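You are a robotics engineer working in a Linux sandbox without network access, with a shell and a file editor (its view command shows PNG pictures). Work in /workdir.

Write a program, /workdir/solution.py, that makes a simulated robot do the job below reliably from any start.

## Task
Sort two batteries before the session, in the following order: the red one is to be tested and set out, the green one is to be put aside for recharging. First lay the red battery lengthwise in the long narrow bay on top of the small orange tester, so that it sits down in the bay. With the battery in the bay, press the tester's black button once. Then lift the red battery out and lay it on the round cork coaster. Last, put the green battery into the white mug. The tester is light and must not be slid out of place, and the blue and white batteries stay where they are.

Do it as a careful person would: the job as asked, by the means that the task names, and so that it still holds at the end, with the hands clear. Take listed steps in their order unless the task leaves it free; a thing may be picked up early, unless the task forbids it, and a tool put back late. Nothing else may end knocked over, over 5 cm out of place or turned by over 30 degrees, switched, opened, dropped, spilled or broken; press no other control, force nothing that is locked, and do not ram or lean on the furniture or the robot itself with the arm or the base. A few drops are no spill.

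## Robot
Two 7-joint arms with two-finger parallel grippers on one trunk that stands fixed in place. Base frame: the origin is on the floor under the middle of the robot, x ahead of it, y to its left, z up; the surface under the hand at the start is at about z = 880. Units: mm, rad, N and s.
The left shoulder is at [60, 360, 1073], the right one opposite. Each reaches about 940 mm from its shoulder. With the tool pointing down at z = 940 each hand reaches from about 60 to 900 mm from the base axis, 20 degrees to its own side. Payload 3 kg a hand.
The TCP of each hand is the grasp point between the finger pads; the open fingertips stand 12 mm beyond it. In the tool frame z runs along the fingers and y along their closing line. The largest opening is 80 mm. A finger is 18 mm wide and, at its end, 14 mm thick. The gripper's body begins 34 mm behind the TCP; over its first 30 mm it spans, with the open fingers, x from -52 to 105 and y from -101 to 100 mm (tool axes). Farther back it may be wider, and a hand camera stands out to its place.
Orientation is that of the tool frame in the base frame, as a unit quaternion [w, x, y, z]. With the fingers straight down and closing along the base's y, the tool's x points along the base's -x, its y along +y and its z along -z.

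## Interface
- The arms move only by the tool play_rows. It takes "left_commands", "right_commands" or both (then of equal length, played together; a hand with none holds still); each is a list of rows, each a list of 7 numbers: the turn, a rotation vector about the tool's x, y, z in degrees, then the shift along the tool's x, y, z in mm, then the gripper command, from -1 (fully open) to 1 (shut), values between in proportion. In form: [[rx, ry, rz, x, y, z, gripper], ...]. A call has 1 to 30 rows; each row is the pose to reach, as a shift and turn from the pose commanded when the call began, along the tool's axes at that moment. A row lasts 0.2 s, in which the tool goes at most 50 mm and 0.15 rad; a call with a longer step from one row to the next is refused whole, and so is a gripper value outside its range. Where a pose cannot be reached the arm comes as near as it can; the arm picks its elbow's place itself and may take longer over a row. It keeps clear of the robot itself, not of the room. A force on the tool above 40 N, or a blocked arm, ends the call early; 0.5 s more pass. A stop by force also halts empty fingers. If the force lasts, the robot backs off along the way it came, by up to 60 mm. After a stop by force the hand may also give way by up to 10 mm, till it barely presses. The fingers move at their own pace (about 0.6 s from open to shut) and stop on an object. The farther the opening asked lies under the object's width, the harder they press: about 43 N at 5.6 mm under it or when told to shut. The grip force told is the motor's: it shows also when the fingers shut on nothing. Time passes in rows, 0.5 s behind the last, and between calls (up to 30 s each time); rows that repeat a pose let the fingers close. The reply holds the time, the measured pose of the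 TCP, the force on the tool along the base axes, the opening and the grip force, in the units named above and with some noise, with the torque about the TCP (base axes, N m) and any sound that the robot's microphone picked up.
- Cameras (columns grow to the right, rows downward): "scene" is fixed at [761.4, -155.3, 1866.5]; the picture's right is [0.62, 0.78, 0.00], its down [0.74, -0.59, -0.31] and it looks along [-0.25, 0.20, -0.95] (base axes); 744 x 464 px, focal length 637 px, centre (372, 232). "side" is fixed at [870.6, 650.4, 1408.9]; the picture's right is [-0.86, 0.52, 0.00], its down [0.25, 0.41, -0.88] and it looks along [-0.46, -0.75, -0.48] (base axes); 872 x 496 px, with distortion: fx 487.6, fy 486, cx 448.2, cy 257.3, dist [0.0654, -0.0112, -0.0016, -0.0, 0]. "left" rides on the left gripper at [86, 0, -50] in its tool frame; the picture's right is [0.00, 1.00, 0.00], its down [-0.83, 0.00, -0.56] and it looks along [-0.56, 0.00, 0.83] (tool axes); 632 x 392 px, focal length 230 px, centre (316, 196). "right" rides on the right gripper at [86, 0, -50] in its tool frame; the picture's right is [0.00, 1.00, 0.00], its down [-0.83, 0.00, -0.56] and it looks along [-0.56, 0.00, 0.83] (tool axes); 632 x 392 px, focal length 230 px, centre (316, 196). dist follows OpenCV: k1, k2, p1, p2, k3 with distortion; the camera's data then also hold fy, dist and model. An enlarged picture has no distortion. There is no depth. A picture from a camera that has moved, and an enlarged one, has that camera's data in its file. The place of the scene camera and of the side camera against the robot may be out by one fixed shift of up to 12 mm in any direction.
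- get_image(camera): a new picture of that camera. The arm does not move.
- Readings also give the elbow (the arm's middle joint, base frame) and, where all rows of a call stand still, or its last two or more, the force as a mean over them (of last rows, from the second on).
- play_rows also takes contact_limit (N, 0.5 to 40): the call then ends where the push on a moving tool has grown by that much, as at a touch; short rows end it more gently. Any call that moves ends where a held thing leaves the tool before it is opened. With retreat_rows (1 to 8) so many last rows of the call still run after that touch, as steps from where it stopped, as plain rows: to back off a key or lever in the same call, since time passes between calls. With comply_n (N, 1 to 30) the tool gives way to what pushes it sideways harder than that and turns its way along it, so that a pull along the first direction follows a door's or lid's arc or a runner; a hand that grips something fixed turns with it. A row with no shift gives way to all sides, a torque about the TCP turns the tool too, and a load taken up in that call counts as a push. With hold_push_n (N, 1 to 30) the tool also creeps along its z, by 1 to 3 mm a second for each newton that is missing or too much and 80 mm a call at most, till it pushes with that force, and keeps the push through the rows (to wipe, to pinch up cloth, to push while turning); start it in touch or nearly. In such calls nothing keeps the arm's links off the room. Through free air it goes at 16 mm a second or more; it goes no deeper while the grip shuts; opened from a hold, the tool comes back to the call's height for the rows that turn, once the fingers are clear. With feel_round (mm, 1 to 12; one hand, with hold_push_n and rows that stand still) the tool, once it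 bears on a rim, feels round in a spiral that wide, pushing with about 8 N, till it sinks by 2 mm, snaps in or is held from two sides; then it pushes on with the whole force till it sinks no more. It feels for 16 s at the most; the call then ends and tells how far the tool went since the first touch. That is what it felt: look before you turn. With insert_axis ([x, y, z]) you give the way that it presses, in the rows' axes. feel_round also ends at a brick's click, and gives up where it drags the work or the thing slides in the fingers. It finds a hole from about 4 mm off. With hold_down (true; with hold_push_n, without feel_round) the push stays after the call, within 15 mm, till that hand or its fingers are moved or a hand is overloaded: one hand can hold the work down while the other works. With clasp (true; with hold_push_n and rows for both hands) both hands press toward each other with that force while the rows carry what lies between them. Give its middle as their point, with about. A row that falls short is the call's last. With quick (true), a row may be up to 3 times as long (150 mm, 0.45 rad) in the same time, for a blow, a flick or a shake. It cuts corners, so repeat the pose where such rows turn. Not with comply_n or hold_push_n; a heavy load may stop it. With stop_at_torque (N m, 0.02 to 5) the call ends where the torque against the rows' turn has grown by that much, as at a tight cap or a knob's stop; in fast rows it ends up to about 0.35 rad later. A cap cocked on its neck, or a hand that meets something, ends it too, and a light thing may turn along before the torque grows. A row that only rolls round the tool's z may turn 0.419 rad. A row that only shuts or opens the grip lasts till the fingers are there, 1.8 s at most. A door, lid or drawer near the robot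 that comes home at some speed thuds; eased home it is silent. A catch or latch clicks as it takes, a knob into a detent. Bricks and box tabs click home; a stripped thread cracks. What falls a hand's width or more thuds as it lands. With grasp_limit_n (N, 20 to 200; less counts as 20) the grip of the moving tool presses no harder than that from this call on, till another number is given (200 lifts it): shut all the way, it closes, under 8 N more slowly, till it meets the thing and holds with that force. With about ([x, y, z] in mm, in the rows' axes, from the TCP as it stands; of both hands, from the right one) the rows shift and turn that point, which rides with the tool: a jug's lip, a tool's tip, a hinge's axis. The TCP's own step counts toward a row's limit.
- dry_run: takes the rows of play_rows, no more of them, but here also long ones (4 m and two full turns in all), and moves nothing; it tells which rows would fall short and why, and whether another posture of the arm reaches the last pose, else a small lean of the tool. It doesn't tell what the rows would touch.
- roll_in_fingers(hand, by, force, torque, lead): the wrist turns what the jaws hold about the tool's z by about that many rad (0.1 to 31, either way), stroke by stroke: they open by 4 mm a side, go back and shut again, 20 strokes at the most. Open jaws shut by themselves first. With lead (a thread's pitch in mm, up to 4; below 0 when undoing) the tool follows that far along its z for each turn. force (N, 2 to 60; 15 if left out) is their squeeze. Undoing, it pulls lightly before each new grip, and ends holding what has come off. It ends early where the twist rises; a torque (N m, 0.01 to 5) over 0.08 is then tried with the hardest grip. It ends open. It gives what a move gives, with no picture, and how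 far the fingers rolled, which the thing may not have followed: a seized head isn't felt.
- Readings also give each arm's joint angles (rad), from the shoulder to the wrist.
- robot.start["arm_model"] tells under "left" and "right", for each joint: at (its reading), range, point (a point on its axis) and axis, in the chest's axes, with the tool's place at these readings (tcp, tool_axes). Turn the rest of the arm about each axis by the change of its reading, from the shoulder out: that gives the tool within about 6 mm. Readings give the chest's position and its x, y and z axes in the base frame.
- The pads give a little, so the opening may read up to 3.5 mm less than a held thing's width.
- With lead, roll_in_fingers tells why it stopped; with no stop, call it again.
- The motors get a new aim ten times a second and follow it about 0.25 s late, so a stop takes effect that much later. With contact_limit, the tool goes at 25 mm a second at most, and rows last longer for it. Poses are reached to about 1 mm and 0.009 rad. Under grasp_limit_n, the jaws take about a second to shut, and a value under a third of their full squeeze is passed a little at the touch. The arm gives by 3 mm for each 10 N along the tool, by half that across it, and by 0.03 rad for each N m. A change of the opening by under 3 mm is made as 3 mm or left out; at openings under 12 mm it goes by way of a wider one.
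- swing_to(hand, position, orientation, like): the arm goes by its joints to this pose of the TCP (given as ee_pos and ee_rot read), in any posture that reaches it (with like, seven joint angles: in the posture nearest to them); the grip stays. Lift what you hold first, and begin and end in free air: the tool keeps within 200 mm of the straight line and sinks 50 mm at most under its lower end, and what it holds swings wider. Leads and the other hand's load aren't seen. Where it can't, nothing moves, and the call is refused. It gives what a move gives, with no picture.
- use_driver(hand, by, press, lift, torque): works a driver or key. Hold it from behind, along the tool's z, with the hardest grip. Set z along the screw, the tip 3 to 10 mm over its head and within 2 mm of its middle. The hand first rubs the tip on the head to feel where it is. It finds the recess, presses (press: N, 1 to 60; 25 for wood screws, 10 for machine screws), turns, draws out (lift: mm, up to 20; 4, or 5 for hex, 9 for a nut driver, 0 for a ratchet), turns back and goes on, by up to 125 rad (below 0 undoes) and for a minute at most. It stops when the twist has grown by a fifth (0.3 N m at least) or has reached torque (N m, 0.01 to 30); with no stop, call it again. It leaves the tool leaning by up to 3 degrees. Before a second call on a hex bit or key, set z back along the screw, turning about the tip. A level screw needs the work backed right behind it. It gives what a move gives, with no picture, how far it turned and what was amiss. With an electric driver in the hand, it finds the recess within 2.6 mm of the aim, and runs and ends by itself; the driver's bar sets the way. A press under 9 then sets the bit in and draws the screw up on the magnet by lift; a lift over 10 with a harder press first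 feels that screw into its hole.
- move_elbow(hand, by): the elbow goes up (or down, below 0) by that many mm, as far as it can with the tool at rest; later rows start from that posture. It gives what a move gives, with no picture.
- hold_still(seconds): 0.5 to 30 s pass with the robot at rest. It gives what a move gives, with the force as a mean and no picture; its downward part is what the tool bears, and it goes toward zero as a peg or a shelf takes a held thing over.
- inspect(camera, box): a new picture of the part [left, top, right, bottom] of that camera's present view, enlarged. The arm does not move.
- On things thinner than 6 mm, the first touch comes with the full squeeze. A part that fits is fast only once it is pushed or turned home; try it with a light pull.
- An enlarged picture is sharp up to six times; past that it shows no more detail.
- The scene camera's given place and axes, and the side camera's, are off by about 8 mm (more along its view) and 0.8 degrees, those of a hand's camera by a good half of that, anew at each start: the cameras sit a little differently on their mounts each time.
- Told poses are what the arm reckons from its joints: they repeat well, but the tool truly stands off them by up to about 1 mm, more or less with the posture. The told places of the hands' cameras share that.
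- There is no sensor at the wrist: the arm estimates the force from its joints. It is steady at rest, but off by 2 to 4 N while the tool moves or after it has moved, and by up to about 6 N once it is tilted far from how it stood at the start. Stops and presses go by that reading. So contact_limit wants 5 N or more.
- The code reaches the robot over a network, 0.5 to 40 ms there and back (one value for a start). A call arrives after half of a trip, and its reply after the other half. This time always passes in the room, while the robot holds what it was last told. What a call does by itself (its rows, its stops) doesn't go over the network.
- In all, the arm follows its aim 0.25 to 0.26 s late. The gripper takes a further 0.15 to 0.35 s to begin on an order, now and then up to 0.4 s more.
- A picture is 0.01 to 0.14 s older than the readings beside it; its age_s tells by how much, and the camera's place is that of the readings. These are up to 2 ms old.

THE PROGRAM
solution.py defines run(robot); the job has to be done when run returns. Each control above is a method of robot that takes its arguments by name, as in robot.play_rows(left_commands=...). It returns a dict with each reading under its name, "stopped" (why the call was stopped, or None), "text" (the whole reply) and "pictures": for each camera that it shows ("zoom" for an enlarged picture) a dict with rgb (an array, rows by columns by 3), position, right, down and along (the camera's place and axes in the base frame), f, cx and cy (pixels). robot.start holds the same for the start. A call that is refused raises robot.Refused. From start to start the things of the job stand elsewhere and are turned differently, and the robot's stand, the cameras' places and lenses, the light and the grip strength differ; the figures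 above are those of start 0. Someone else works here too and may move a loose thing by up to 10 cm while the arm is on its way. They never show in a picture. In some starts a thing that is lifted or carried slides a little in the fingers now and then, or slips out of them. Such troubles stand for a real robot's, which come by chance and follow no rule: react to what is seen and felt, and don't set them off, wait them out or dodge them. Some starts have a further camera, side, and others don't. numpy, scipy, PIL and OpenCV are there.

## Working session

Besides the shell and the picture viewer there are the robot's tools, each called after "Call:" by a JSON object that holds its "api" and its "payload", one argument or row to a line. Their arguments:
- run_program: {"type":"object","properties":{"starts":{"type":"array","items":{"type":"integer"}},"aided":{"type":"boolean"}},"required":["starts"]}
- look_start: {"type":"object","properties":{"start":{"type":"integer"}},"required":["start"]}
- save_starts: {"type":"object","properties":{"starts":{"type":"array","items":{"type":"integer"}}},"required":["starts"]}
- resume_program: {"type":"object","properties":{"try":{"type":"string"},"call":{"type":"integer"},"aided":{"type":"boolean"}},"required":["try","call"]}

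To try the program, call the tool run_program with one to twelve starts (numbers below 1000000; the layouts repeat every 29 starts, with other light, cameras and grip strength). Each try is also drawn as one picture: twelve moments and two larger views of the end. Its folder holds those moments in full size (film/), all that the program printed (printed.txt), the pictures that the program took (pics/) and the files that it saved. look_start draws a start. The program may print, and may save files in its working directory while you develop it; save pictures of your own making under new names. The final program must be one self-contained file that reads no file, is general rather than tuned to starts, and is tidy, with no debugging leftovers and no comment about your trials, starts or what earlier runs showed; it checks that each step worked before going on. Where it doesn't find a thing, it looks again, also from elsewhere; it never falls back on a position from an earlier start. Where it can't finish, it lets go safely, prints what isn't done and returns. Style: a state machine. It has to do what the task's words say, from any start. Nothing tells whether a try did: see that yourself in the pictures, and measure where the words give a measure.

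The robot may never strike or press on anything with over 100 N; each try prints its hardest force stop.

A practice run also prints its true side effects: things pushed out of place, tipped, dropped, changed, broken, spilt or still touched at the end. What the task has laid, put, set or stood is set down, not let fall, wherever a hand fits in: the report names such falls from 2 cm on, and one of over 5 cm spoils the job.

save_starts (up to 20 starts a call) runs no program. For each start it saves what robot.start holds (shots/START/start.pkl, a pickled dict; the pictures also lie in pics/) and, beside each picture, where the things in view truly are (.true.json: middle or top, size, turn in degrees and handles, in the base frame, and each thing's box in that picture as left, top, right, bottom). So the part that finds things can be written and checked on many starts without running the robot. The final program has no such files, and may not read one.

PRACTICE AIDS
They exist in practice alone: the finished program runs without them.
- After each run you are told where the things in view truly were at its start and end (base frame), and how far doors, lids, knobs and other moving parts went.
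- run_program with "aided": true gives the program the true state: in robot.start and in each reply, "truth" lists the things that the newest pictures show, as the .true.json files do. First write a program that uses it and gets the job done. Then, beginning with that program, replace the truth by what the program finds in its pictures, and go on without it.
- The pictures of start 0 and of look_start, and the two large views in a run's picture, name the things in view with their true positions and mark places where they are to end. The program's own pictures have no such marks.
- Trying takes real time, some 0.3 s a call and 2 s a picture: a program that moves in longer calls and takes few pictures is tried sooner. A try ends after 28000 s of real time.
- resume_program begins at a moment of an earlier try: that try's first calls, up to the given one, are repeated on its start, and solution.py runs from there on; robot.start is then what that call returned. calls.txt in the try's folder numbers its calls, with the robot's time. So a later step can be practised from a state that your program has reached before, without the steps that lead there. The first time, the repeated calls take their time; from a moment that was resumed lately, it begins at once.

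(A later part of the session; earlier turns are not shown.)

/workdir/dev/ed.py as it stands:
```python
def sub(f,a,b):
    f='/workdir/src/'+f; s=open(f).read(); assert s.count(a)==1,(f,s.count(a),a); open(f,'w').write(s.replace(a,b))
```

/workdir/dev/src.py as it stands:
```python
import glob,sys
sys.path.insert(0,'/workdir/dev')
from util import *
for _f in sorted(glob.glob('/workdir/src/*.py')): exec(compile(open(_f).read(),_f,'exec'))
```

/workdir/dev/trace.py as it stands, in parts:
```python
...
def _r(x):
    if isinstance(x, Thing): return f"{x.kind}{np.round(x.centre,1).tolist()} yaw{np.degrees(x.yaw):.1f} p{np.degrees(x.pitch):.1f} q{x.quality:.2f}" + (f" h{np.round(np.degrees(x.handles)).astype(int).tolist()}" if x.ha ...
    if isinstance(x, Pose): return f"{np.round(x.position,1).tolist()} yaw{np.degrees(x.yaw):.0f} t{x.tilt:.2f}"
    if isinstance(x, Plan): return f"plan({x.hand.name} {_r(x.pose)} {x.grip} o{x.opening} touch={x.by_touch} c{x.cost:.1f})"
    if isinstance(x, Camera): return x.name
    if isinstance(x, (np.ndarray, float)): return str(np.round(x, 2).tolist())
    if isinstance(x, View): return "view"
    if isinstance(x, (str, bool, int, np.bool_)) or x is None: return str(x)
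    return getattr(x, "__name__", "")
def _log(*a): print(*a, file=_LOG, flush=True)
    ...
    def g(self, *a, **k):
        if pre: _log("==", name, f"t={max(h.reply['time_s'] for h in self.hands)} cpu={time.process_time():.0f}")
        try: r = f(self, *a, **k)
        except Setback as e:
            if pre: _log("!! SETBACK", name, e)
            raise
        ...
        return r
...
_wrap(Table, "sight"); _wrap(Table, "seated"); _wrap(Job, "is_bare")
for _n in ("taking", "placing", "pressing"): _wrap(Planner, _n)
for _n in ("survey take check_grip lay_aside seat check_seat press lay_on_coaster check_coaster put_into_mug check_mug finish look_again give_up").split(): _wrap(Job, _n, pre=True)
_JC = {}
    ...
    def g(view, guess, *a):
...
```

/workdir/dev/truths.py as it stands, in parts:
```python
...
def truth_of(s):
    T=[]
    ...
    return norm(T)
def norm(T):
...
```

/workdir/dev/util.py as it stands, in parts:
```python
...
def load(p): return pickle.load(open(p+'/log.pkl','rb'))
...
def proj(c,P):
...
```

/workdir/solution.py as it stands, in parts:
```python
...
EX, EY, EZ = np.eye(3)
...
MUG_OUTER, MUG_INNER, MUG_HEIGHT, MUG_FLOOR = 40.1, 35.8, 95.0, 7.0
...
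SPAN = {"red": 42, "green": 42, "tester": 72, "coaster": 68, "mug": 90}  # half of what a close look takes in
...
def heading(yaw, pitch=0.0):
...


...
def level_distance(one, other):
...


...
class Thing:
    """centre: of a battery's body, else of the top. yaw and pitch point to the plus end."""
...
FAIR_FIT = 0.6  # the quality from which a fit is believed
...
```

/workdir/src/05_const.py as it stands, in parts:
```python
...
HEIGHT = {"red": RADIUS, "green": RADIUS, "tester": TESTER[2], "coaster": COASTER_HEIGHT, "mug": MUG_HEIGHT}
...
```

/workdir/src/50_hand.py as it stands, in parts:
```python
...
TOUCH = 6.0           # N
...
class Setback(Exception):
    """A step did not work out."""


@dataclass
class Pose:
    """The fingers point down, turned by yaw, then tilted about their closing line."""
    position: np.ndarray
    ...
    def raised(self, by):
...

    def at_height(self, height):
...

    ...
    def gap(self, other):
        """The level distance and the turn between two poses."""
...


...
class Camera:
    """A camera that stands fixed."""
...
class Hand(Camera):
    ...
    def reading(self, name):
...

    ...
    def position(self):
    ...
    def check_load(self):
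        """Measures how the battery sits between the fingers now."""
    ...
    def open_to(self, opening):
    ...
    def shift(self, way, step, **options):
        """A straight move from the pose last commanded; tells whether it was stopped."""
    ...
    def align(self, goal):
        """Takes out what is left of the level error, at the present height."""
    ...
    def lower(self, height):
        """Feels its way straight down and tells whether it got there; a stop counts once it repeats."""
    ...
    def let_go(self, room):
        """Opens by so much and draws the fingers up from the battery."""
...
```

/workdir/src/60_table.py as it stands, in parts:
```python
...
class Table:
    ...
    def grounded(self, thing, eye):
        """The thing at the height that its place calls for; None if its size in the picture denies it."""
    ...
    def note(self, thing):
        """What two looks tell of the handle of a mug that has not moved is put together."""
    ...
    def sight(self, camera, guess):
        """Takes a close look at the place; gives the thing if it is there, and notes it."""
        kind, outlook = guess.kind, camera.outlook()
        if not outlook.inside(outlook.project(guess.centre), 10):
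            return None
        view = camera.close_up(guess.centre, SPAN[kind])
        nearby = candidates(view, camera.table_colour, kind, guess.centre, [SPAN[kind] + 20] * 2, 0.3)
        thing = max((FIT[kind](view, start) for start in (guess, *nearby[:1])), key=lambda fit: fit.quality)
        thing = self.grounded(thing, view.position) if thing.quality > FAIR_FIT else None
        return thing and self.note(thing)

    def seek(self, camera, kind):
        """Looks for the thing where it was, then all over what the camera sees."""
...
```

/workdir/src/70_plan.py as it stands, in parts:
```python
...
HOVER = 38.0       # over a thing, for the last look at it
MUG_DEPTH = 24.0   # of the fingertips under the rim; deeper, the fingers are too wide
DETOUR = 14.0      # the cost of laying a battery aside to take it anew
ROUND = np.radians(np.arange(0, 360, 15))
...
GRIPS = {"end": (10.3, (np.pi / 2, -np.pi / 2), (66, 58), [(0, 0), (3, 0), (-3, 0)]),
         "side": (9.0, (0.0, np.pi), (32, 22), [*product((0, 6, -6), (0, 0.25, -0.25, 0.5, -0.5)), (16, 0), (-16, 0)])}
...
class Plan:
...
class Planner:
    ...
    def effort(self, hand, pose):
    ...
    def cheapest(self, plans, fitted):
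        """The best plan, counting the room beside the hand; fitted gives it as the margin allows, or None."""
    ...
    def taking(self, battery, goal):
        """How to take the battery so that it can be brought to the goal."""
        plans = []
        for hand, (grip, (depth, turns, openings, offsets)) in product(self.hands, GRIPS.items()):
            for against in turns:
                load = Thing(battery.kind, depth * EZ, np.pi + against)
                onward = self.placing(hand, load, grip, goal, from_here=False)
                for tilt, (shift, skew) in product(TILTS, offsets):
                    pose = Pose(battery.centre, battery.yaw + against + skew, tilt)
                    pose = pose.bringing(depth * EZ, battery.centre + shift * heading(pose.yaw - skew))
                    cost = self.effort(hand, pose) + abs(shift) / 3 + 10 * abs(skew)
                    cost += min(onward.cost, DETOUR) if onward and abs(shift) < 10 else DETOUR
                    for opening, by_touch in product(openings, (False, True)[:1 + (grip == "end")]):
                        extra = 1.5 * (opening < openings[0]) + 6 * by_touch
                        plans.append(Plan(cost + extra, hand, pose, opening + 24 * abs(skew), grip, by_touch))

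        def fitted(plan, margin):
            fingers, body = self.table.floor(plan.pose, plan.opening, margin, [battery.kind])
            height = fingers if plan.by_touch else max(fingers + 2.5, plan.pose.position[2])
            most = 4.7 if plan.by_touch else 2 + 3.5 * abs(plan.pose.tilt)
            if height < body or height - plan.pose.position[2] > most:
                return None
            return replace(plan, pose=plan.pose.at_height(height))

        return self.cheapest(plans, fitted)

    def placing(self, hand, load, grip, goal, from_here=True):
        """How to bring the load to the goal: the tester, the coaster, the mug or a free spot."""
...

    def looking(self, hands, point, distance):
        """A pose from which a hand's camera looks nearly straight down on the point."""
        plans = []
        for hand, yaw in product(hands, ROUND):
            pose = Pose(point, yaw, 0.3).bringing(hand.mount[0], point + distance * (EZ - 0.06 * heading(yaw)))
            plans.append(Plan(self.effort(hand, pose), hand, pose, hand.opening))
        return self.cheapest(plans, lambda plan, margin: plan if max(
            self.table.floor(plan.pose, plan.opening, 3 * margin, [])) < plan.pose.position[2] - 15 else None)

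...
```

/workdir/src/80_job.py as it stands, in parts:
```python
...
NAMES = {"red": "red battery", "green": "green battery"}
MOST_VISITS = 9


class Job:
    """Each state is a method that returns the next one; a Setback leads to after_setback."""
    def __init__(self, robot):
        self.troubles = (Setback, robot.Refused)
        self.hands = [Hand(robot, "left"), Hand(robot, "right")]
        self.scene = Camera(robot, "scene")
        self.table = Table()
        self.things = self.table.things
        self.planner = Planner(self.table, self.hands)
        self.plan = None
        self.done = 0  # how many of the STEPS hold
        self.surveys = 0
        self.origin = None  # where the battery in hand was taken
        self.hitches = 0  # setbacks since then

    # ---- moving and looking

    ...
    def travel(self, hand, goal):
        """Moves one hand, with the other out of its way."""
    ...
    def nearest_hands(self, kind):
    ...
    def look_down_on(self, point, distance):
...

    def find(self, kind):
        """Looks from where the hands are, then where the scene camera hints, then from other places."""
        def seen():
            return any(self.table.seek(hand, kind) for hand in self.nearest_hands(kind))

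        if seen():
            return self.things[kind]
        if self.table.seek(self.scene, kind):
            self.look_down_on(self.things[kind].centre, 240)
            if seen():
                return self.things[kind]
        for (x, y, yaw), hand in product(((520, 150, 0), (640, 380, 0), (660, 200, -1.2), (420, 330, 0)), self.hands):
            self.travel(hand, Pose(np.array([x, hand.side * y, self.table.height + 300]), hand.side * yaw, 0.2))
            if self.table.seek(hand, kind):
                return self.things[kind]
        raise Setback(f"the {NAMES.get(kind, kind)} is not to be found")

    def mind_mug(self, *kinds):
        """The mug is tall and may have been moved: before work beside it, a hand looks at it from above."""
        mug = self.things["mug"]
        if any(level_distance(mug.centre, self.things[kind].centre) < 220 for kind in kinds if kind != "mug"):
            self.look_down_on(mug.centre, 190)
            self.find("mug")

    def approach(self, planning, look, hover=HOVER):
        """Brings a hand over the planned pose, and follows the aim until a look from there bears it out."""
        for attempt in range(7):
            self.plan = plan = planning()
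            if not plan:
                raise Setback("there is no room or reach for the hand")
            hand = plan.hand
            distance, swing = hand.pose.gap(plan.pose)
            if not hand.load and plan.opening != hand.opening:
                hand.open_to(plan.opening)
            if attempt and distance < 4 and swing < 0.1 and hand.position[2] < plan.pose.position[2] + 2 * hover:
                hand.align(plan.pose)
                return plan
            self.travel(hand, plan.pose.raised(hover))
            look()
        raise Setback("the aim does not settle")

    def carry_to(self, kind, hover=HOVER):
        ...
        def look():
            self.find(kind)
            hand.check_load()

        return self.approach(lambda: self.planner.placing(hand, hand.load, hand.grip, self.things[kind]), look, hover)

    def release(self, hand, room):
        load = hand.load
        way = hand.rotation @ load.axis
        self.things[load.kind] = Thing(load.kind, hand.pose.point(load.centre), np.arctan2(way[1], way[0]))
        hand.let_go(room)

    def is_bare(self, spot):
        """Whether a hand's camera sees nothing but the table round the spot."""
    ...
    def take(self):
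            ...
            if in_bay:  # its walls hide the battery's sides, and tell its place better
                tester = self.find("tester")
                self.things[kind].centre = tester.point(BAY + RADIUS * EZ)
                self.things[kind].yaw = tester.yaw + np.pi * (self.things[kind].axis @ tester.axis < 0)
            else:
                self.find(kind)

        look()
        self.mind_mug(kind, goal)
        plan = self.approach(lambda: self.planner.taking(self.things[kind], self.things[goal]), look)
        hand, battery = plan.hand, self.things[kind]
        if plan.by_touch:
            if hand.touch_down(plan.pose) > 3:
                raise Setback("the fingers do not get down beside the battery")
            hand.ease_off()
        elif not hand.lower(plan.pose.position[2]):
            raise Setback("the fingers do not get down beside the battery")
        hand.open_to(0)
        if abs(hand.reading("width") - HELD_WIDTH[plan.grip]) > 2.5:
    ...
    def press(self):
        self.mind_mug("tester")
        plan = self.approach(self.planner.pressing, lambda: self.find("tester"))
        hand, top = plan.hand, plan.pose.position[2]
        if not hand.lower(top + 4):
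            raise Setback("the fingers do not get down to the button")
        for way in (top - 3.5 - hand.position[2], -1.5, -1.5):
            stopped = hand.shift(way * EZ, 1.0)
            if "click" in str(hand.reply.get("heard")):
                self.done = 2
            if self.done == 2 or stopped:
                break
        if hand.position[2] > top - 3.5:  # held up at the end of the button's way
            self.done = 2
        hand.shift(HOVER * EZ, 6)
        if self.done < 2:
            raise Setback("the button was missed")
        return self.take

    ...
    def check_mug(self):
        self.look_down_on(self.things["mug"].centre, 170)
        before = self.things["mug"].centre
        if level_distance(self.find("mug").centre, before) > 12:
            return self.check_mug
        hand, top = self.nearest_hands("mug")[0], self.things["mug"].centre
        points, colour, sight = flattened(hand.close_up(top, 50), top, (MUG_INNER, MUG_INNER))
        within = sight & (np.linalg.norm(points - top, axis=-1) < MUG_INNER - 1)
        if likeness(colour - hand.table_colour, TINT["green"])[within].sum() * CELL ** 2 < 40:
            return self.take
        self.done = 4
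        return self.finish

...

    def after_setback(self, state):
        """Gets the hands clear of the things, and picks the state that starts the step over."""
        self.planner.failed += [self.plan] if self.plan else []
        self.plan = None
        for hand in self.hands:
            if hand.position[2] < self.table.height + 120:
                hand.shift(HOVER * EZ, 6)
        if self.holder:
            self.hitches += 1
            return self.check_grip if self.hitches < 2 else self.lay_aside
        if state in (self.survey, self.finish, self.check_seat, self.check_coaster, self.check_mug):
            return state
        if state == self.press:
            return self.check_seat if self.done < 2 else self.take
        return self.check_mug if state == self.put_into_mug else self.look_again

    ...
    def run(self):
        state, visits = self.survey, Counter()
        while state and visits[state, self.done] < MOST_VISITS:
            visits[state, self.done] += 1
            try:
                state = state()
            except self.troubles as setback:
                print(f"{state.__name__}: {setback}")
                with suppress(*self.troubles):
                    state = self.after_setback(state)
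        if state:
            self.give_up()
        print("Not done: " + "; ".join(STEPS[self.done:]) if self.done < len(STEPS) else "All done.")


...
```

```bash
cd /workdir/dev
python vw.py 015_start30:32,33,36 015_start79:41,43,53; ls /workdir/runs | tr '\n' ' ' | cut -c1-1500; cat base.py | head -60; cat truths.py
```

```text
003_start0 004_start0 005_start0 006_start1 006_start13 006_start2 006_start3 006_start4 006_start5 006_start8 006_start9 007_start1 008_start0 009_start0 009_start2 009_start3 009_start4 009_start5 009_start6 010_start5 011_start5 012_start10 012_start11 012_start12 012_start13 012_start14 012_start7 012_start8 012_start9 013_start15 013_start16 013_start17 013_start19 013_start21 013_start22 013_start25 013_start26 014_start18 014_start20 014_start21 014_start23 014_start24 014_start27 014_start28 014_start43 014_start55 015_start21 015_start30 015_start31 015_start50 015_start56 015_start79 
import numpy as np, pickle, cv2
from scipy.spatial.transform import Rotation as Rot
def quat2R(q): return Rot.from_quat([q[1],q[2],q[3],q[0]]).as_matrix()
DOWN=np.diag([-1.,1.,-1.])
def down(yaw): return Rot.from_euler('z',yaw).as_matrix()@DOWN
class H:
    def __init__(s,robot):
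        s.r=robot; s.last=robot.start; s.g={'left':-1,'right':-1}; s.log=[]
        s.cmd={h:s.pose(h) for h in ('left','right')}
    def pose(s,h): return np.array(s.last[h+'_ee_pos']),quat2R(s.last[h+'_ee_rot'])
    def keep(s,tag,rep):
        if 'left_ee_pos' in rep: s.last=rep
        s.log.append((tag,rep)); return rep
    def move(s,h,p,R=None,g=None,step=40,hold=0,tag='move',**kw):
        p0,R0=s.cmd[h]
        if R is None: R=R0
        if g is not None: s.g[h]=g
        d=R0.T@(np.array(p)-p0); w=Rot.from_matrix(R0.T@R).as_rotvec()
        n=int(max(1,np.ceil(np.linalg.norm(d)/step),np.ceil(np.linalg.norm(w)/0.13)))
        rows=[[*np.degrees(w*k/n),*(d*k/n),s.g[h]] for k in range(1,n+1)]
        rows+= [rows[-1]]*hold
        rows=[[float(x) for x in r] for r in rows]
        rep=s.keep(tag,s.r.play_rows(**{h+'_commands':rows},**kw))
        p1,R1=s.pose(h)
        s.cmd[h]=(np.array(p,float),R) if not rep['stopped'] else (p1,R)
        if 'heard' in rep: print('HEARD',rep['heard'])
        print(tag,h,'t',rep['time_s'],'err',np.round(p1-p,1),np.round(Rot.from_matrix(R1@R.T).as_rotvec(),4),'F',rep[h+'_contact_force'],'w',rep[h+'_width'],rep[h+'_grip_force'],rep['stopped'],list(rep.get('pictures',{})))
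        return rep
    def pic(s,c,tag='pic'): return s.keep(tag,s.r.get_image(camera=c))
    def zoom(s,c,box,tag='zoom'): return s.keep(tag,s.r.inspect(camera=c,box=[int(b) for b in box]))
    def save(s): pickle.dump(s.log,open('log.pkl','wb'))
def proj(c,P):
    d=np.array(P)-c['position']; z=d@c['along']
    return np.array([c['cx']+c['f']*(d@c['right'])/z,c['cy']+c['f']*(d@c['down'])/z]).T
def truth(robot,name):
    return [t for t in robot.start['truth'] if t['name']==name]
def grip(w): return 1-w/40
def fine(h,s,p,R,n=3,tol=0.3,**kw):
    for i in range(n):
        h.move(s,p,R,tag='fine',**kw)
        if np.linalg.norm(h.pose(s)[0]-p)<tol: break
def zoomat(h,cam,P,half,tag):
    c=h.pic(cam,tag+'_full')['pictures'][cam]; u=proj(c,P); H_,W_=c['rgb'].shape[:2]
    a=half; b=half*H_/W_
    x=np.clip(u[0],a,W_-a); y=np.clip(u[1],b,H_-b)
    r=h.zoom(cam,[x-a,y-b,x+a,y+b],tag)
    print('   ',tag,[(t['name'][-6:],t.get('centre'),t.get('yaw'),t.get('tilt',t.get('now'))) for t in h.log[-2][1].get('truth',[]) if 'batt' in t['name'] and 'centre' in t and t['centre'][0]<900])
def wrap(a): return (a+np.pi/2)%np.pi-np.pi/2
CAMP=np.array([86.5,0,-50.]); CAMR=np.array([[0,1,0],[-.8266,0,-.5628],[-.5628,0,.8266]])
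def hz(h,L,P,half,tag):
    p,R=h.pose(L); d=CAMR@(R.T@(np.array(P)-p)-CAMP); u=np.array([316,196])+229.8*d[:2]/d[2]
    a=half; b=half*392/632
    x=np.clip(u[0],a,632-a); y=np.clip(u[1],b,392-b)
    r=h.zoom(L,[x-a,y-b,x+a,y+b],tag); r['state']={k:v for k,v in h.last.items() if k.startswith(L)}; r['hand']=L
def hp(h,L,tag):
    r=h.pic(L,tag); r['state']={k:v for k,v in h.last.items() if k.startswith(L)}; r['hand']=L
import json,glob,pickle,numpy as np
def parse(T):
    o={}
    for t in T:
        n=t['name']
        if n=='rechargeable battery' and t['centre'][0]<900 or False: o.setdefault('bats',{})[tuple(t['centre'])]=t
        elif n=="battery tester's bay" and t['top'][0]<800: o['bay']=t
        elif n in('mug','coaster'):
            if n!='battery tester' or t['centre'][0]<800: o[n]=t
    return o
def truth_of(s):
    T=[]
    for f in glob.glob(f'/workdir/shots/{s}/pics/*.true.json'):
        j=json.load(open(f)); T+=j if isinstance(j,list) else j.get('things',j.get('truth'))
    return norm(T)
def norm(T):
    o=parse(T); b=list(o.get('bats',{}).values()); r={}
    if len(b)>=2:
        red=max(b,key=lambda t:t['centre'][1]); green=min(b,key=lambda t:t['centre'][1])
        r['red']=(np.array(red['centre'],float),np.radians(red['yaw']+90)); r['green']=(np.array(green['centre'],float),np.radians(green['yaw']+90))
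    if 'mug' in o:
        a=np.radians(o['mug']['yaw']); r['mug']=(np.array(o['mug']['centre'])-17.7*np.array([np.cos(a),np.sin(a),0])+[0,0,47.5],a)
    if 'coaster' in o: r['coaster']=(np.array(o['coaster']['centre'],float)+[0,0,3],0)
    if 'bay' in o: r['tester']=(np.array(o['bay']['top'],float)+[0,-30,8],0)
    return r
```

View /workdir/dev/m.png

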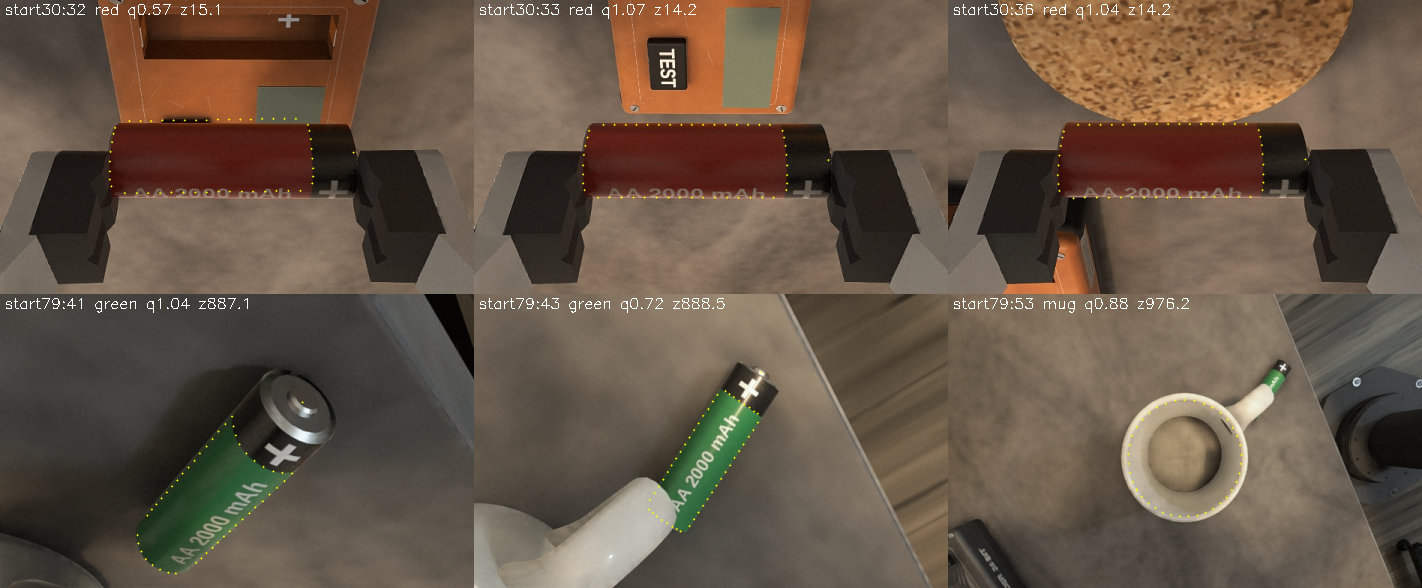

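```bash
cd /workdir/dev && cat > t_mv.py <<'EOF'
import pickle,glob,numpy as np
for f in sorted(glob.glob('/workdir/runs/00[3-8]*/log.pkl')):
    L=pickle.load(open(f,'rb')); last={}; pose=None
    for tag,rep in L:
        if 'left_ee_pos' in rep: pose=(rep['left_ee_pos'],rep['right_ee_pos'],rep['time_s'])
        for t in rep.get('truth',[]):
            if t['name'] in('mug','coaster'):
                c=np.array(t['centre'])
                if t['name'] in last and np.linalg.norm(c-last[t['name']][0])>3: print(f.split('/')[-2],tag,t['name'],last[t['name']],'->',c,t['yaw'],round(np.linalg.norm(c-last[t['name']][0])),pose)
                last[t['name']]=(c,t['yaw'])
EOF
python t_mv.py; python - <<'EOF'
import sys; sys.path.insert(0,'/workdir/dev')
from truths import *
for s in range(29):
    T=truth_of(s); d=lambda a,b: round(np.linalg.norm((T[a][0]-T[b][0])[:2])) if a in T and b in T else None
    print(s,'g-mug',d('green','mug'),'r-mug',d('red','mug'),'t-mug',d('tester','mug'),'r-co',d('red','coaster'),'t-co',d('tester','coaster'),'mug',T['mug'][0][:2].round())
EOF
```

```text
004_start0 move coaster (array([634., 214., 883.]), 177.0) -> [657. 151. 883.] 176.0 67 ([633.6, 214.3, 944.2], [449.9, -399.7, 1199.9], 43.8)
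006_start2 move mug (array([ 734., -235.,  927.]), -125.0) -> [ 701. -268.  927.] -124.0 47 ([449.6, 450.1, 1199.7], [745.2, -220.5, 1026.5], 67.6)
006_start2 mugz mug (array([ 701., -268.,  927.]), -124.0) -> [ 697. -272.  927.] -124.0 6 ([449.6, 450.1, 1199.7], [745.2, -220.5, 1026.5], 67.6)
006_start2 move mug (array([ 697., -272.,  927.]), -124.0) -> [ 693. -275.  927.] -124.0 5 ([449.7, 450.1, 1199.6], [449.4, -450.1, 1199.7], 70.3)
006_start8 move mug (array([ 737., -378.,  927.]), -67.0) -> [ 707. -431.  927.] -70.0 61 ([450.1, 450.2, 1199.8], [729.6, -360.7, 1026.7], 68.0)
006_start8 move mug (array([ 707., -431.,  928.]), -70.0) -> [ 697. -450.  927.] -70.0 21 ([450.2, 450.2, 1199.8], [448.9, -449.3, 1199.3], 70.4)
0 g-mug 194 r-mug 490 t-mug 220 r-co 101 t-co 291 mug [ 573. -265.]
1 g-mug 163 r-mug 351 t-mug 435 r-co 233 t-co 161 mug [ 682. -314.]
2 g-mug 219 r-mug 450 t-mug 299 r-co 218 t-co 403 mug [ 744. -221.]
3 g-mug 190 r-mug 358 t-mug 276 r-co 151 t-co 246 mug [ 722. -271.]
4 g-mug 171 r-mug 776 t-mug 506 r-co 251 t-co 227 mug [ 585. -476.]
5 g-mug 282 r-mug 490 t-mug 375 r-co 206 t-co 239 mug [ 671. -409.]
6 g-mug 326 r-mug 324 t-mug 148 r-co 177 t-co 377 mug [ 720. -251.]
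7 g-mug 191 r-mug 447 t-mug 320 r-co 181 t-co 304 mug [ 764. -298.]
8 g-mug 236 r-mug 543 t-mug 400 r-co 180 t-co 306 mug [ 730. -362.]
9 g-mug 156 r-mug 441 t-mug 230 r-co 117 t-co 318 mug [ 573. -255.]
10 g-mug 180 r-mug 251 t-mug 165 r-co 154 t-co 282 mug [ 763. -140.]
11 g-mug 225 r-mug 213 t-mug 190 r-co 205 t-co 225 mug [ 705. -221.]
12 g-mug 285 r-mug 532 t-mug 442 r-co 196 t-co 166 mug [ 642. -523.]
13 g-mug 203 r-mug 622 t-mug 304 r-co 136 t-co 352 mug [ 707. -325.]
14 g-mug 114 r-mug 456 t-mug 339 r-co 203 t-co 313 mug [ 661. -451.]
15 g-mug 203 r-mug 607 t-mug 317 r-co 130 t-co 216 mug [ 635. -405.]
16 g-mug 343 r-mug 708 t-mug 400 r-co 178 t-co 150 mug [ 595. -406.]
17 g-mug 279 r-mug 349 t-mug 419 r-co 202 t-co 213 mug [ 696. -401.]
18 g-mug 226 r-mug 569 t-mug 416 r-co 197 t-co 286 mug [ 667. -385.]
19 g-mug 199 r-mug 611 t-mug 429 r-co 278 t-co 425 mug [ 698. -383.]
20 g-mug 178 r-mug 615 t-mug 342 r-co 124 t-co 390 mug [ 627. -306.]
21 g-mug 93 r-mug 385 t-mug 234 r-co 345 t-co 436 mug [ 556. -254.]
22 g-mug 173 r-mug 679 t-mug 418 r-co 129 t-co 178 mug [ 747. -523.]
23 g-mug 319 r-mug 720 t-mug 459 r-co 223 t-co 437 mug [ 580. -428.]
24 g-mug 288 r-mug 575 t-mug 443 r-co 236 t-co 368 mug [ 667. -462.]
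25 g-mug 131 r-mug 363 t-mug 340 r-co 412 t-co 390 mug [ 698. -388.]
26 g-mug 152 r-mug 623 t-mug 357 r-co 219 t-co 168 mug [ 564. -252.]
27 g-mug 201 r-mug 447 t-mug 341 r-co 127 t-co 230 mug [ 602. -269.]
28 g-mug 216 r-mug 592 t-mug 459 r-co 267 t-co 350 mug [ 689. -585.]
```

```bash
cd /workdir && cp -r src src_bak_ctx4 && cat > build.sh <<'EOF'
#!/bin/bash
cd /workdir
python - "$@" <<'PY'
import glob,sys
parts=[open(f).read().strip('\n') for f in sorted(glob.glob('src/*.py'))]
for extra in sys.argv[1:]: parts.append(open('dev/'+{'dev':'trace'}.get(extra,extra)+'.py').read().strip('\n'))
open('solution.py','w').write('\n\n\n'.join(parts)+'\n')
PY
python -m py_compile solution.py && wc -l solution.py; rm -rf __pycache__
EOF
cd dev && python - <<'EOF'
from ed import sub
# sight/seek no longer note
sub('60_table.py','''        """Takes a close look at the place; gives the thing if it is there, and notes it."""''','''        """Takes a close look at the place; gives the thing if it is there."""''')
sub('60_table.py','''        thing = self.grounded(thing, view.position) if thing.quality > FAIR_FIT else None
        return thing and self.note(thing)
''','''        return self.grounded(thing, view.position) if thing.quality > FAIR_FIT else None
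''')
sub('50_hand.py','''    """A step did not work out."""
''','''    """A step did not work out."""


class NoRoom(Setback):
    """No pose of a hand fits between the things."""
''')
sub('80_job.py','''        self.scene = Camera(robot, "scene")
''','''        self.fixed = [Camera(robot, name) for name in ("scene", "side") if name in robot.start["pictures"]]
''')
sub('80_job.py','''        self.hitches = 0  # setbacks since then
''','''        self.hitches = 0  # setbacks since then
        self.mug_is_shifted = False
''')
a=open('../src/80_job.py').read()
i=a.index('    def find(self, kind):'); j=a.index('    def release(self')
new='''    def find(self, kind):
        """Looks from where the hands are, then where a fixed camera hints, then from other places."""
        def seen(cameras):
            thing = next(filter(None, (self.table.seek(camera, kind) for camera in cameras)), None)
            return thing and self.table.note(thing)

        if seen(self.nearest_hands(kind)):
            return self.things[kind]
        if seen(self.fixed):
            self.look_down_on(self.things[kind].centre, 240)
            if seen(self.nearest_hands(kind)):
                return self.things[kind]
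        for (x, y, yaw), hand in product(OUTLOOKS, self.hands):
            self.travel(hand, Pose(np.array([x, hand.side * y, self.table.height + 300]), hand.side * yaw, 0.2))
            if seen([hand]):
                return self.things[kind]
        raise Setback(f"the {NAMES.get(kind, kind)} is not to be found")

    def near(self, kind, distance):
        """The kinds of the other things that stand so near to this one."""
        return [other for other, thing in self.things.items()
                if other != kind and level_distance(thing.centre, self.things[kind].centre) < distance]

    def view_mug(self, distance):
        """Looks at the mug from straight above, following it if it has been moved."""
        for _ in range(3):
            before = self.things["mug"].centre
            self.look_down_on(before, distance)
            if level_distance(self.find("mug").centre, before) < 12:
                break
        return self.things["mug"]

    def expect_mug(self, sightings):
        """Checks that the fixed cameras do not see the mug elsewhere than they did."""
        for camera, before in sightings:
            now = before and self.table.seek(camera, "mug")
            if now and 12 < level_distance(now.centre, before.centre) < 130:
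                self.things["mug"].centre += now.centre - before.centre
                raise Setback("the mug has been moved")

    def approach(self, planning, look, hover=HOVER, beside=()):
        """Brings a hand over the planned pose, and follows the aim until a look from there bears it out.

        For work beside things that stand near the tall mug, the mug is looked at too.
        """
        sightings = []
        if set(beside) & set(self.near("mug", 220)):
            sightings = [(camera, self.table.seek(camera, "mug")) for camera in self.fixed]
            self.view_mug(190)
        for attempt in range(7):
            self.plan = plan = planning()
            if not plan:
                raise NoRoom("there is no room or reach for the hand")
            hand = plan.hand
            distance, swing = hand.pose.gap(plan.pose)
            if not hand.load and plan.opening != hand.opening:
                hand.open_to(plan.opening)
            if attempt and distance < 4 and swing < 0.1 and hand.position[2] < plan.pose.position[2] + 2 * hover:
                hand.align(plan.pose)
                return plan
            self.travel(hand, plan.pose.raised(hover))
            self.expect_mug(sightings)
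            look()
        raise Setback("the aim does not settle")

    def carry_to(self, kind, hover=HOVER):
        """Brings the load over the tester, the coaster or the mug."""
        hand = self.holder

        def look():
            self.find(kind)
            hand.check_load()

        return self.approach(lambda: self.planner.placing(hand, hand.load, hand.grip, self.things[kind]),
                             look, hover)

'''
open('../src/80_job.py','w').write(a[:i]+new+a[j:])
sub('80_job.py','''MOST_VISITS = 9
''','''OUTLOOKS = ((520, 150, 0), (640, 380, 0), (660, 200, -1.2), (420, 330, 0))  # x, y and yaw of the left hand
MOST_VISITS = 9
''')
sub('80_job.py','''        self.mind_mug(kind, goal)
        plan = self.approach(lambda: self.planner.taking(self.things[kind], self.things[goal]), look)
''','''        plan = self.approach(lambda: self.planner.taking(self.things[kind], self.things[goal]), look,
                             beside=[kind, goal])
''')
sub('80_job.py','''        self.mind_mug("tester")
        plan = self.approach(self.planner.pressing, lambda: self.find("tester"))
''','''        plan = self.approach(self.planner.pressing, lambda: self.find("tester"), beside=["tester"])
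''')
sub('80_job.py','''        self.look_down_on(self.things["mug"].centre, 170)
        before = self.things["mug"].centre
        if level_distance(self.find("mug").centre, before) > 12:
            return self.check_mug
        hand, top = self.nearest_hands("mug")[0], self.things["mug"].centre
''','''        top = self.view_mug(170).centre
        hand = self.nearest_hands("mug")[0]
''')
sub('80_job.py','''    def after_setback(self, state):
''','''    def make_room(self):
        """Takes the mug by its rim and sets it a little farther from what it crowds."""
        foot = self.view_mug(190).centre - MUG_HEIGHT * EZ
        for way in self.planner.ways_out():
            spot = Thing("spot", foot + (MUG_OUTER + 52) * way)
            self.look_down_on(spot.centre, 260)
            if self.is_bare(spot):
                break
        else:
            raise Setback("there is no bare place beside the mug")
        plan = self.approach(self.planner.pinching, lambda: self.find("mug"), HOVER + MUG_DEPTH)
        hand = plan.hand
        if not hand.lower(plan.pose.position[2]):
            raise Setback("the fingers do not get over the mug's rim")
        hand.open_to(0)
        if 1.5 < hand.reading("width") < 8:
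            self.mug_is_shifted = True
            self.things["mug"].centre += MUG_SHIFT * way
            hand.shift(5 * EZ, 2)
            hand.shift(MUG_SHIFT * way, 4, contact_limit=2 * TOUCH)
            hand.lower(plan.pose.position[2] - 0.5)
        hand.let_go(20)
        return self.press if self.done == 1 else self.take

    def after_setback(self, state, setback):
''')
sub('80_job.py','''        if state in (self.survey,''','''        if isinstance(setback, NoRoom) and self.near("mug", 170) and not self.mug_is_shifted:
            return self.make_room
        if state in (self.survey,''')
sub('80_job.py','''        if state == self.press:
            return self.check_seat if self.done < 2 else self.take
''','''        if self.done == 1:
            return self.check_seat
''')
sub('80_job.py','state = self.after_setback(state)','state = self.after_setback(state, setback)')
sub('80_job.py','''        self.find(kind)
        return self.take

    def give_up''','''        self.find(kind)
        for other in self.near(kind, 200):
            self.find(other)
        return self.take

    def give_up''')
sub('70_plan.py','''DETOUR = 14.0 ''','''MUG_SHIFT = 41.0   # how far the mug may be set aside to make room
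DETOUR = 14.0 ''')
sub('70_plan.py','''    def looking(self''','''    def pinching(self):
        """How to take the mug by its rim, away from the handle."""
        mug = self.table.things["mug"]
        plans = []
        for hand, yaw, side in product(self.hands, ROUND, (1, -1)):
            out = side * heading(yaw + np.pi / 2)
            if all(out @ heading(way) < 0.5 for way in mug.handles):
                pose = Pose(mug.centre + (MUG_INNER + MUG_OUTER) / 2 * out - 6 * EZ, yaw)
                plans.append(Plan(self.effort(hand, pose), hand, pose, 24.0))
        return self.cheapest(plans, lambda plan, margin: plan)

    def looking(self''')
a=open('../src/70_plan.py').read().rstrip('\n')
a+='''

    def ways_out(self):
        """The ways in which a shift of the mug gains room, the best first."""
        things = self.table.things
        mug = things["mug"]
        outline = [mug.centre, *(mug.centre + 45 * heading(way) for way in mug.handles)]

        def room(way):
            return min(level_distance(point + MUG_SHIFT * way, thing.centre) - SPAN[kind]
                       for point in outline for kind, thing in things.items() if thing is not mug)

        ways = sorted(map(heading, ROUND[::2]), key=room, reverse=True)
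        return [way for way in ways if room(way) > room(0 * way) + 5]
'''
open('../src/70_plan.py','w').write(a)
EOF
cat t_rand.py; cat src.py; cat t_plan.py
```

```text
from src import *
from truths import *
import time,collections
class Rb: Refused=Exception
rb=Rb(); rb.start=pickle.load(open(f'/workdir/shots/21/start.pkl','rb')); J=Job(rb); T=truth_of(21); rng=np.random.default_rng(0)
for k,(p,a) in T.items(): J.things[k]=Thing(k,np.r_[p[:2],880+HEIGHT[k]],a if k!='mug' else 0,handles=(a-.07,a,a+.07) if k=='mug' else ())
c=J.planner.taking(J.things['green'],J.things['mug']); print(c.grip,c.pose,c.opening,c.cost)
m=J.things['mug']; m.centre=np.array([640,-330,975.])
for d in (70,80,90,100,115):
    C=collections.Counter(); t=time.time()
    for n in range(14):
        while 1:
            a,w,y=rng.uniform(0,6.28,3); m.handles=(a-.07,a,a+.07); g=Thing('green',np.r_[m.centre[:2],887]+d*heading(w),y)
            if J.table.skyline(g.centre+np.linspace(-25,25,9)[:,None]*g.axis,10,['green']).max()<881: break
        J.things['green']=g; c=J.planner.taking(g,m); C['none' if not c else 'aside' if c.cost>14 else 'ok']+=1
    print(d,dict(C),round((time.time()-t)/14,1))
import glob,sys
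sys.path.insert(0,'/workdir/dev')
from util import *
for _f in sorted(glob.glob('/workdir/src/*.py')): exec(compile(open(_f).read(),_f,'exec'))
from src import *
from truths import *
import time
exec(open('/workdir/dev/trace.py').read().split('def _log')[0].replace('_LOG = open("trace.txt", "w");','').replace(' _V = []','_V=[]'))
class Rb: Refused=Exception
for s in range(29):
    rb=Rb(); rb.start=pickle.load(open(f'/workdir/shots/{s}/start.pkl','rb')); J=Job(rb); T=truth_of(s)
    for k,(p,a) in T.items(): J.things[k]=Thing(k,np.r_[p[:2],880+HEIGHT[k]],a if k!='mug' else 0,handles=(a-.13,a,a+.13) if k=='mug' else ())
    t=time.time(); th=J.things
    a=J.planner.taking(th['red'],th['tester']); th['red']=Thing('red',th['tester'].point(BAY+RADIUS*EZ),0.)
    p=J.planner.pressing(); b=J.planner.taking(th['red'],th['coaster']); th['red']=Thing('red',th['coaster'].centre+7*EZ,0.); c=J.planner.taking(th['green'],th['mug'])
    f=lambda x: x and f"{x.hand.name[0]} {x.grip} y{np.degrees(wrap(x.pose.yaw)):.0f} t{x.pose.tilt} z{x.pose.position[2]:.0f} o{x.opening} {'T' if x.by_touch else ''} c{x.cost:.1f}"
    print(s,f(a),'|',p.hand.name[0],round(p.cost,1),'|',f(b),'|',f(c),'|',len(J.planner.free_spots('green')),round(time.time()-t,1))
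```

```bash
cd /workdir/dev && python - <<'EOF'
from ed import sub
sub('70_plan.py','''        plans = []
        for hand, (grip, (depth, turns, openings, offsets)) in product(self.hands, GRIPS.items()):
''','''        plans, can_arrive = [], False
        for hand, (grip, (depth, turns, openings, offsets)) in product(self.hands, GRIPS.items()):
''')
sub('70_plan.py','''from_here=False)
''','''from_here=False)
                can_arrive |= bool(onward)
''')
sub('70_plan.py','''            return replace(plan, pose=plan.pose.at_height(height))

        return self.cheapest(plans, fitted)
''','''            return replace(plan, pose=plan.pose.at_height(height))

        return self.cheapest(plans, fitted) if can_arrive else None
''')
EOF
cat > t_tight.py <<'EOF'
from src import *
from truths import *
import time,collections
from multiprocessing import Pool
class Rb: Refused=Exception
def one(seed):
    rng=np.random.default_rng(seed); s=seed%29
    rb=Rb(); rb.start=pickle.load(open(f'/workdir/shots/{s}/start.pkl','rb')); J=Job(rb); T=truth_of(s)
    for k,(p,a) in T.items(): J.things[k]=Thing(k,np.r_[p[:2],880+HEIGHT[k]],a if k!='mug' else 0,handles=(a-.07,a,a+.07) if k=='mug' else ())
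    J.things['red']=Thing('red',J.things['coaster'].centre+7*EZ)
    m=J.things['mug']; g=J.things['green']
    while 1:
        w=rng.uniform(0,6.28); d=rng.uniform(48,105); m.centre=np.r_[g.centre[:2],975]+d*heading(w)
        if rng.random()<.3: a=w+np.pi+rng.normal()*.3; m.handles=(a-.07,a,a+.07)
        P=g.centre+np.linspace(-22,22,9)[:,None]*g.axis
        if min(level_distance(p,m.centre) for p in P)>49 and level_distance(m.centre,J.things['tester'].centre)>100: break
    c=J.planner.taking(g,m)
    if c: return round(d,-1),'direct'
    c0=m.centre.copy(); res=''
    W=J.planner.ways_out()
    for way in W[:5]:
        m.centre=c0+MUG_SHIFT*way; c=J.planner.taking(g,m); res+='Y' if c else 'n'
    return round(d,-1),res
if __name__=='__main__':
    with Pool(4) as p: R=p.map(one,range(80))
    for k,v in sorted(collections.Counter(R).items()): print(k,v)
EOF
nproc; time OMP_NUM_THREADS=1 python t_tight.py
```

```text
2
(50.0, 'YYYYn') 2
(50.0, 'nnYnY') 1
(50.0, 'nnnnn') 1
(60.0, '') 1
(60.0, 'YYYYY') 3
(60.0, 'YYYYn') 2
(60.0, 'YYnYn') 1
(60.0, 'YnnYn') 1
(60.0, 'YnnnY') 1
(60.0, 'nnnYn') 1
(70.0, 'YYYYY') 5
(70.0, 'YYYnY') 1
(70.0, 'direct') 3
(80.0, 'YYYYY') 9
(80.0, 'direct') 16
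(90.0, 'YYYYY') 6
(90.0, 'direct') 7
(100.0, 'YYYYY') 7
(100.0, 'direct') 12
real	4m1.663s
user	7m34.339s
sys	0m2.029s
```

```bash
cd /workdir/dev && python - <<'EOF'
from ed import sub
sub('70_plan.py','''    def ways_out(self):
        """The ways in which a shift of the mug gains room, the best first."""''','''    def ways_out(self, planning):
        """The ways in which a shift of the mug lets the planning succeed, the roomiest first."""''')
sub('70_plan.py','''        ways = sorted(map(heading, ROUND[::2]), key=room, reverse=True)
        return [way for way in ways if room(way) > room(0 * way) + 5]
''','''        for way in sorted(map(heading, ROUND[::2]), key=room, reverse=True)[:7]:
            things["mug"] = replace(mug, centre=mug.centre + MUG_SHIFT * way)
            plan = planning()
            things["mug"] = mug
            if plan:
                yield way
''')
sub('80_job.py','''        self.plan = None
        self.done = 0''','''        self.planning = self.plan = None  # how the last plan was made, and that plan
        self.done = 0''')
sub('80_job.py','''        sightings = []
        if set''','''        self.planning, sightings = planning, []
        if set''')
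sub('80_job.py','self.planner.ways_out():','self.planner.ways_out(self.planning):')
sub('80_job.py','"there is no bare place beside the mug"','"there is no better place for the mug"')
sub('80_job.py','''        if isinstance(setback, NoRoom) and self.near("mug", 170) and not self.mug_is_shifted:''','''        if isinstance(setback, NoRoom) and state != self.make_room and not self.mug_is_shifted:''')
EOF
sed -i 's/finish look_again give_up/finish look_again give_up make_room/; s/("taking", "placing", "pressing")/("taking", "placing", "pressing", "pinching")/' trace.py
sed -i 's/(f" h{np.round(np.degrees(x.handles)).astype(int).tolist()}" if x.handles else "")/(f" h{np.round(np.degrees(x.handles)).astype(int).tolist() if len(x.handles)<12 else len(x.handles)}" if x.handles else "")/' trace.py
cd .. && ./build.sh dev
```

```text
1489 solution.py
```

Call:
{"api": "run_program", "payload": {
  "starts": [79]
}}

```text
start 79: the program ran to its end; ended at 174 s after 125 calls; force stops 0; side effects: none; picture: runs/016_start79/film.png
truly, at the start (base frame, mm): rechargeable battery middle [712.0, 98.0, 887.0], turned -16.0 degrees; battery tester's bay top [558.0, 10.0, 896.0], turned -90.0 degrees; battery test button middle [542.0, -36.0, 906.0], slid to -0.0 (shut 0.0, open 2.0); coaster middle [578.0, 416.0, 883.0], turned 172.0 degrees; rechargeable battery middle [520.0, -340.0, 887.0], turned 117.0 degrees; mug middle [538.0, -256.0, 927.0], turned -174.0 degrees; battery tester middle [558.0, -20.0, 892.0], turned -90.0 degrees
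truly, at the end (base frame, mm): rechargeable battery middle [578.0, 425.0, 893.0], turned -90.0 degrees; battery tester's bay top [558.0, 10.0, 896.0], turned -90.0 degrees; battery test button middle [542.0, -36.0, 906.0], slid to -0.0 (shut 0.0, open 2.0); coaster middle [578.0, 416.0, 883.0], turned 172.0 degrees; rechargeable battery middle [553.0, -257.0, 894.0], turned 150.0 degrees; mug middle [538.0, -256.0, 927.0], turned -174.0 degrees; elbow mat middle [538.0, 658.0, 883.0], turned 0.0 degrees
truly, parts that move: battery test button slides from 0 (shut) to 2 (open) mm: -0 at the start, -0 to 2 on the way, -0 at the end; recorder's red button slides from 0 (shut) to 2 (open) mm: -0 at the start, -0 to -0 on the way, -0 at the end; recorder's grey button slides from 0 (shut) to 2 (open) mm: -0 at the start, -0 to -0 on the way, -0 at the end; recorder power switch slides from 0 (shut) to 12 (open) mm: 0 at the start, 0 to 0 on the way, 0 at the end; metronome switch slides from 0 (shut) to 12 (open) mm: 0 at the start, 0 to 0 on the way, 0 at the end; tempo knob turns from 0 (shut) to 270 (open) degrees: -0 at the start, -0 to -0 on the way, -0 at the end; c eight piano key turns from 0 (shut) to 3 (open) degrees: -0 at the start, -0 to -0 on the way, -0 at the end; b seven piano key turns from 0 (shut) to 3 (open) degrees: -0 at the start, -0 to -0 on the way, -0 at the end
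All done.
```

```bash
cd /workdir && tail -3 runs/015_start79/calls.txt; grep -n "sight  s" runs/016_start79/trace.txt | cut -c1-200; cat > dev/again.py <<'EOF'
class _Proxy:
    def __init__(s, robot):
        s._r = robot; st = dict(robot.hold_still(seconds=0.5)); st["pictures"] = {}
        for c in ("left", "right", "scene", "side"):
            try: st["pictures"][c] = robot.get_image(camera=c)["pictures"][c]
            except robot.Refused: pass
        s.start = st
    def __getattr__(s, n): return getattr(s._r, n)
def run(robot):
    try:
        job = Job(_Proxy(robot)); job.done = 3; job.run()
    except Exception: _log(traceback.format_exc()); raise
    finally: _log("cpu", time.process_time()); pickle.dump(_V, open("views.pkl", "wb"))
EOF
./build.sh dev again
```

```text
141 225.4 s play_rows
142 225.4 s inspect
143 229.7 s play_rows
160:   sight  scene mug[555.6, -254.6, 975.4] yaw0.0 p0.0 q0.94 h90 -> mug[551.4, -238.7, 975.4] yaw0.0 p0.0 q0.96 h90 
163:   sight  side mug[555.6, -254.6, 975.4] yaw0.0 p0.0 q0.94 h90 -> mug[559.4, -235.7, 975.4] yaw0.0 p0.0 q0.95 h90 
175:   sight  scene mug[555.6, -254.2, 975.4] yaw0.0 p0.0 q0.84 h[184, 188] -> mug[551.4, -238.7, 975.4] yaw0.0 p0.0 q0.95 h90 
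177:   sight  side mug[555.6, -254.2, 975.4] yaw0.0 p0.0 q0.84 h[184, 188] -> None 
1504 solution.py
```

Call:
{"api": "resume_program", "payload": {
  "try": "015_start79",
  "call": 143
}}

```text
start 79: the program ran to its end; ended at 342 s after 98 calls; force stops 0; side effects: mug was pushed out of place; picture: runs/017_start79/film.png
truly, at the start (base frame, mm): rechargeable battery middle [712.0, 98.0, 887.0], turned -16.0 degrees; battery tester's bay top [558.0, 10.0, 896.0], turned -90.0 degrees; battery test button middle [542.0, -36.0, 906.0], slid to -0.0 (shut 0.0, open 2.0); coaster middle [578.0, 416.0, 883.0], turned 172.0 degrees; rechargeable battery middle [520.0, -340.0, 887.0], turned 117.0 degrees; mug middle [538.0, -256.0, 927.0], turned -174.0 degrees; battery tester middle [558.0, -20.0, 892.0], turned -90.0 degrees
truly, at the end (base frame, mm): rechargeable battery middle [578.0, 417.0, 893.0], turned -90.0 degrees; battery tester's bay top [558.0, 10.0, 896.0], turned -90.0 degrees; battery test button middle [542.0, -36.0, 906.0], slid to -0.0 (shut 0.0, open 2.0); coaster middle [578.0, 416.0, 883.0], turned 172.0 degrees; rechargeable battery middle [633.0, -294.0, 894.0], turned 120.0 degrees; mug middle [614.0, -297.0, 927.0], turned -172.0 degrees; elbow mat middle [538.0, 658.0, 883.0], turned 0.0 degrees
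truly, parts that move: battery test button slides from 0 (shut) to 2 (open) mm: -0 at the start, -0 to 2 on the way, -0 at the end; recorder's red button slides from 0 (shut) to 2 (open) mm: -0 at the start, -0 to -0 on the way, -0 at the end; recorder's grey button slides from 0 (shut) to 2 (open) mm: -0 at the start, -0 to -0 on the way, -0 at the end; recorder power switch slides from 0 (shut) to 12 (open) mm: 0 at the start, 0 to 0 on the way, 0 at the end; metronome switch slides from 0 (shut) to 12 (open) mm: 0 at the start, 0 to 0 on the way, 0 at the end; tempo knob turns from 0 (shut) to 270 (open) degrees: -0 at the start, -0 to -0 on the way, -0 at the end; c eight piano key turns from 0 (shut) to 3 (open) degrees: -0 at the start, -0 to -0 on the way, -0 at the end; b seven piano key turns from 0 (shut) to 3 (open) degrees: -0 at the start, -0 to -0 on the way, -0 at the end
take: there is no room or reach for the hand
All done.
```

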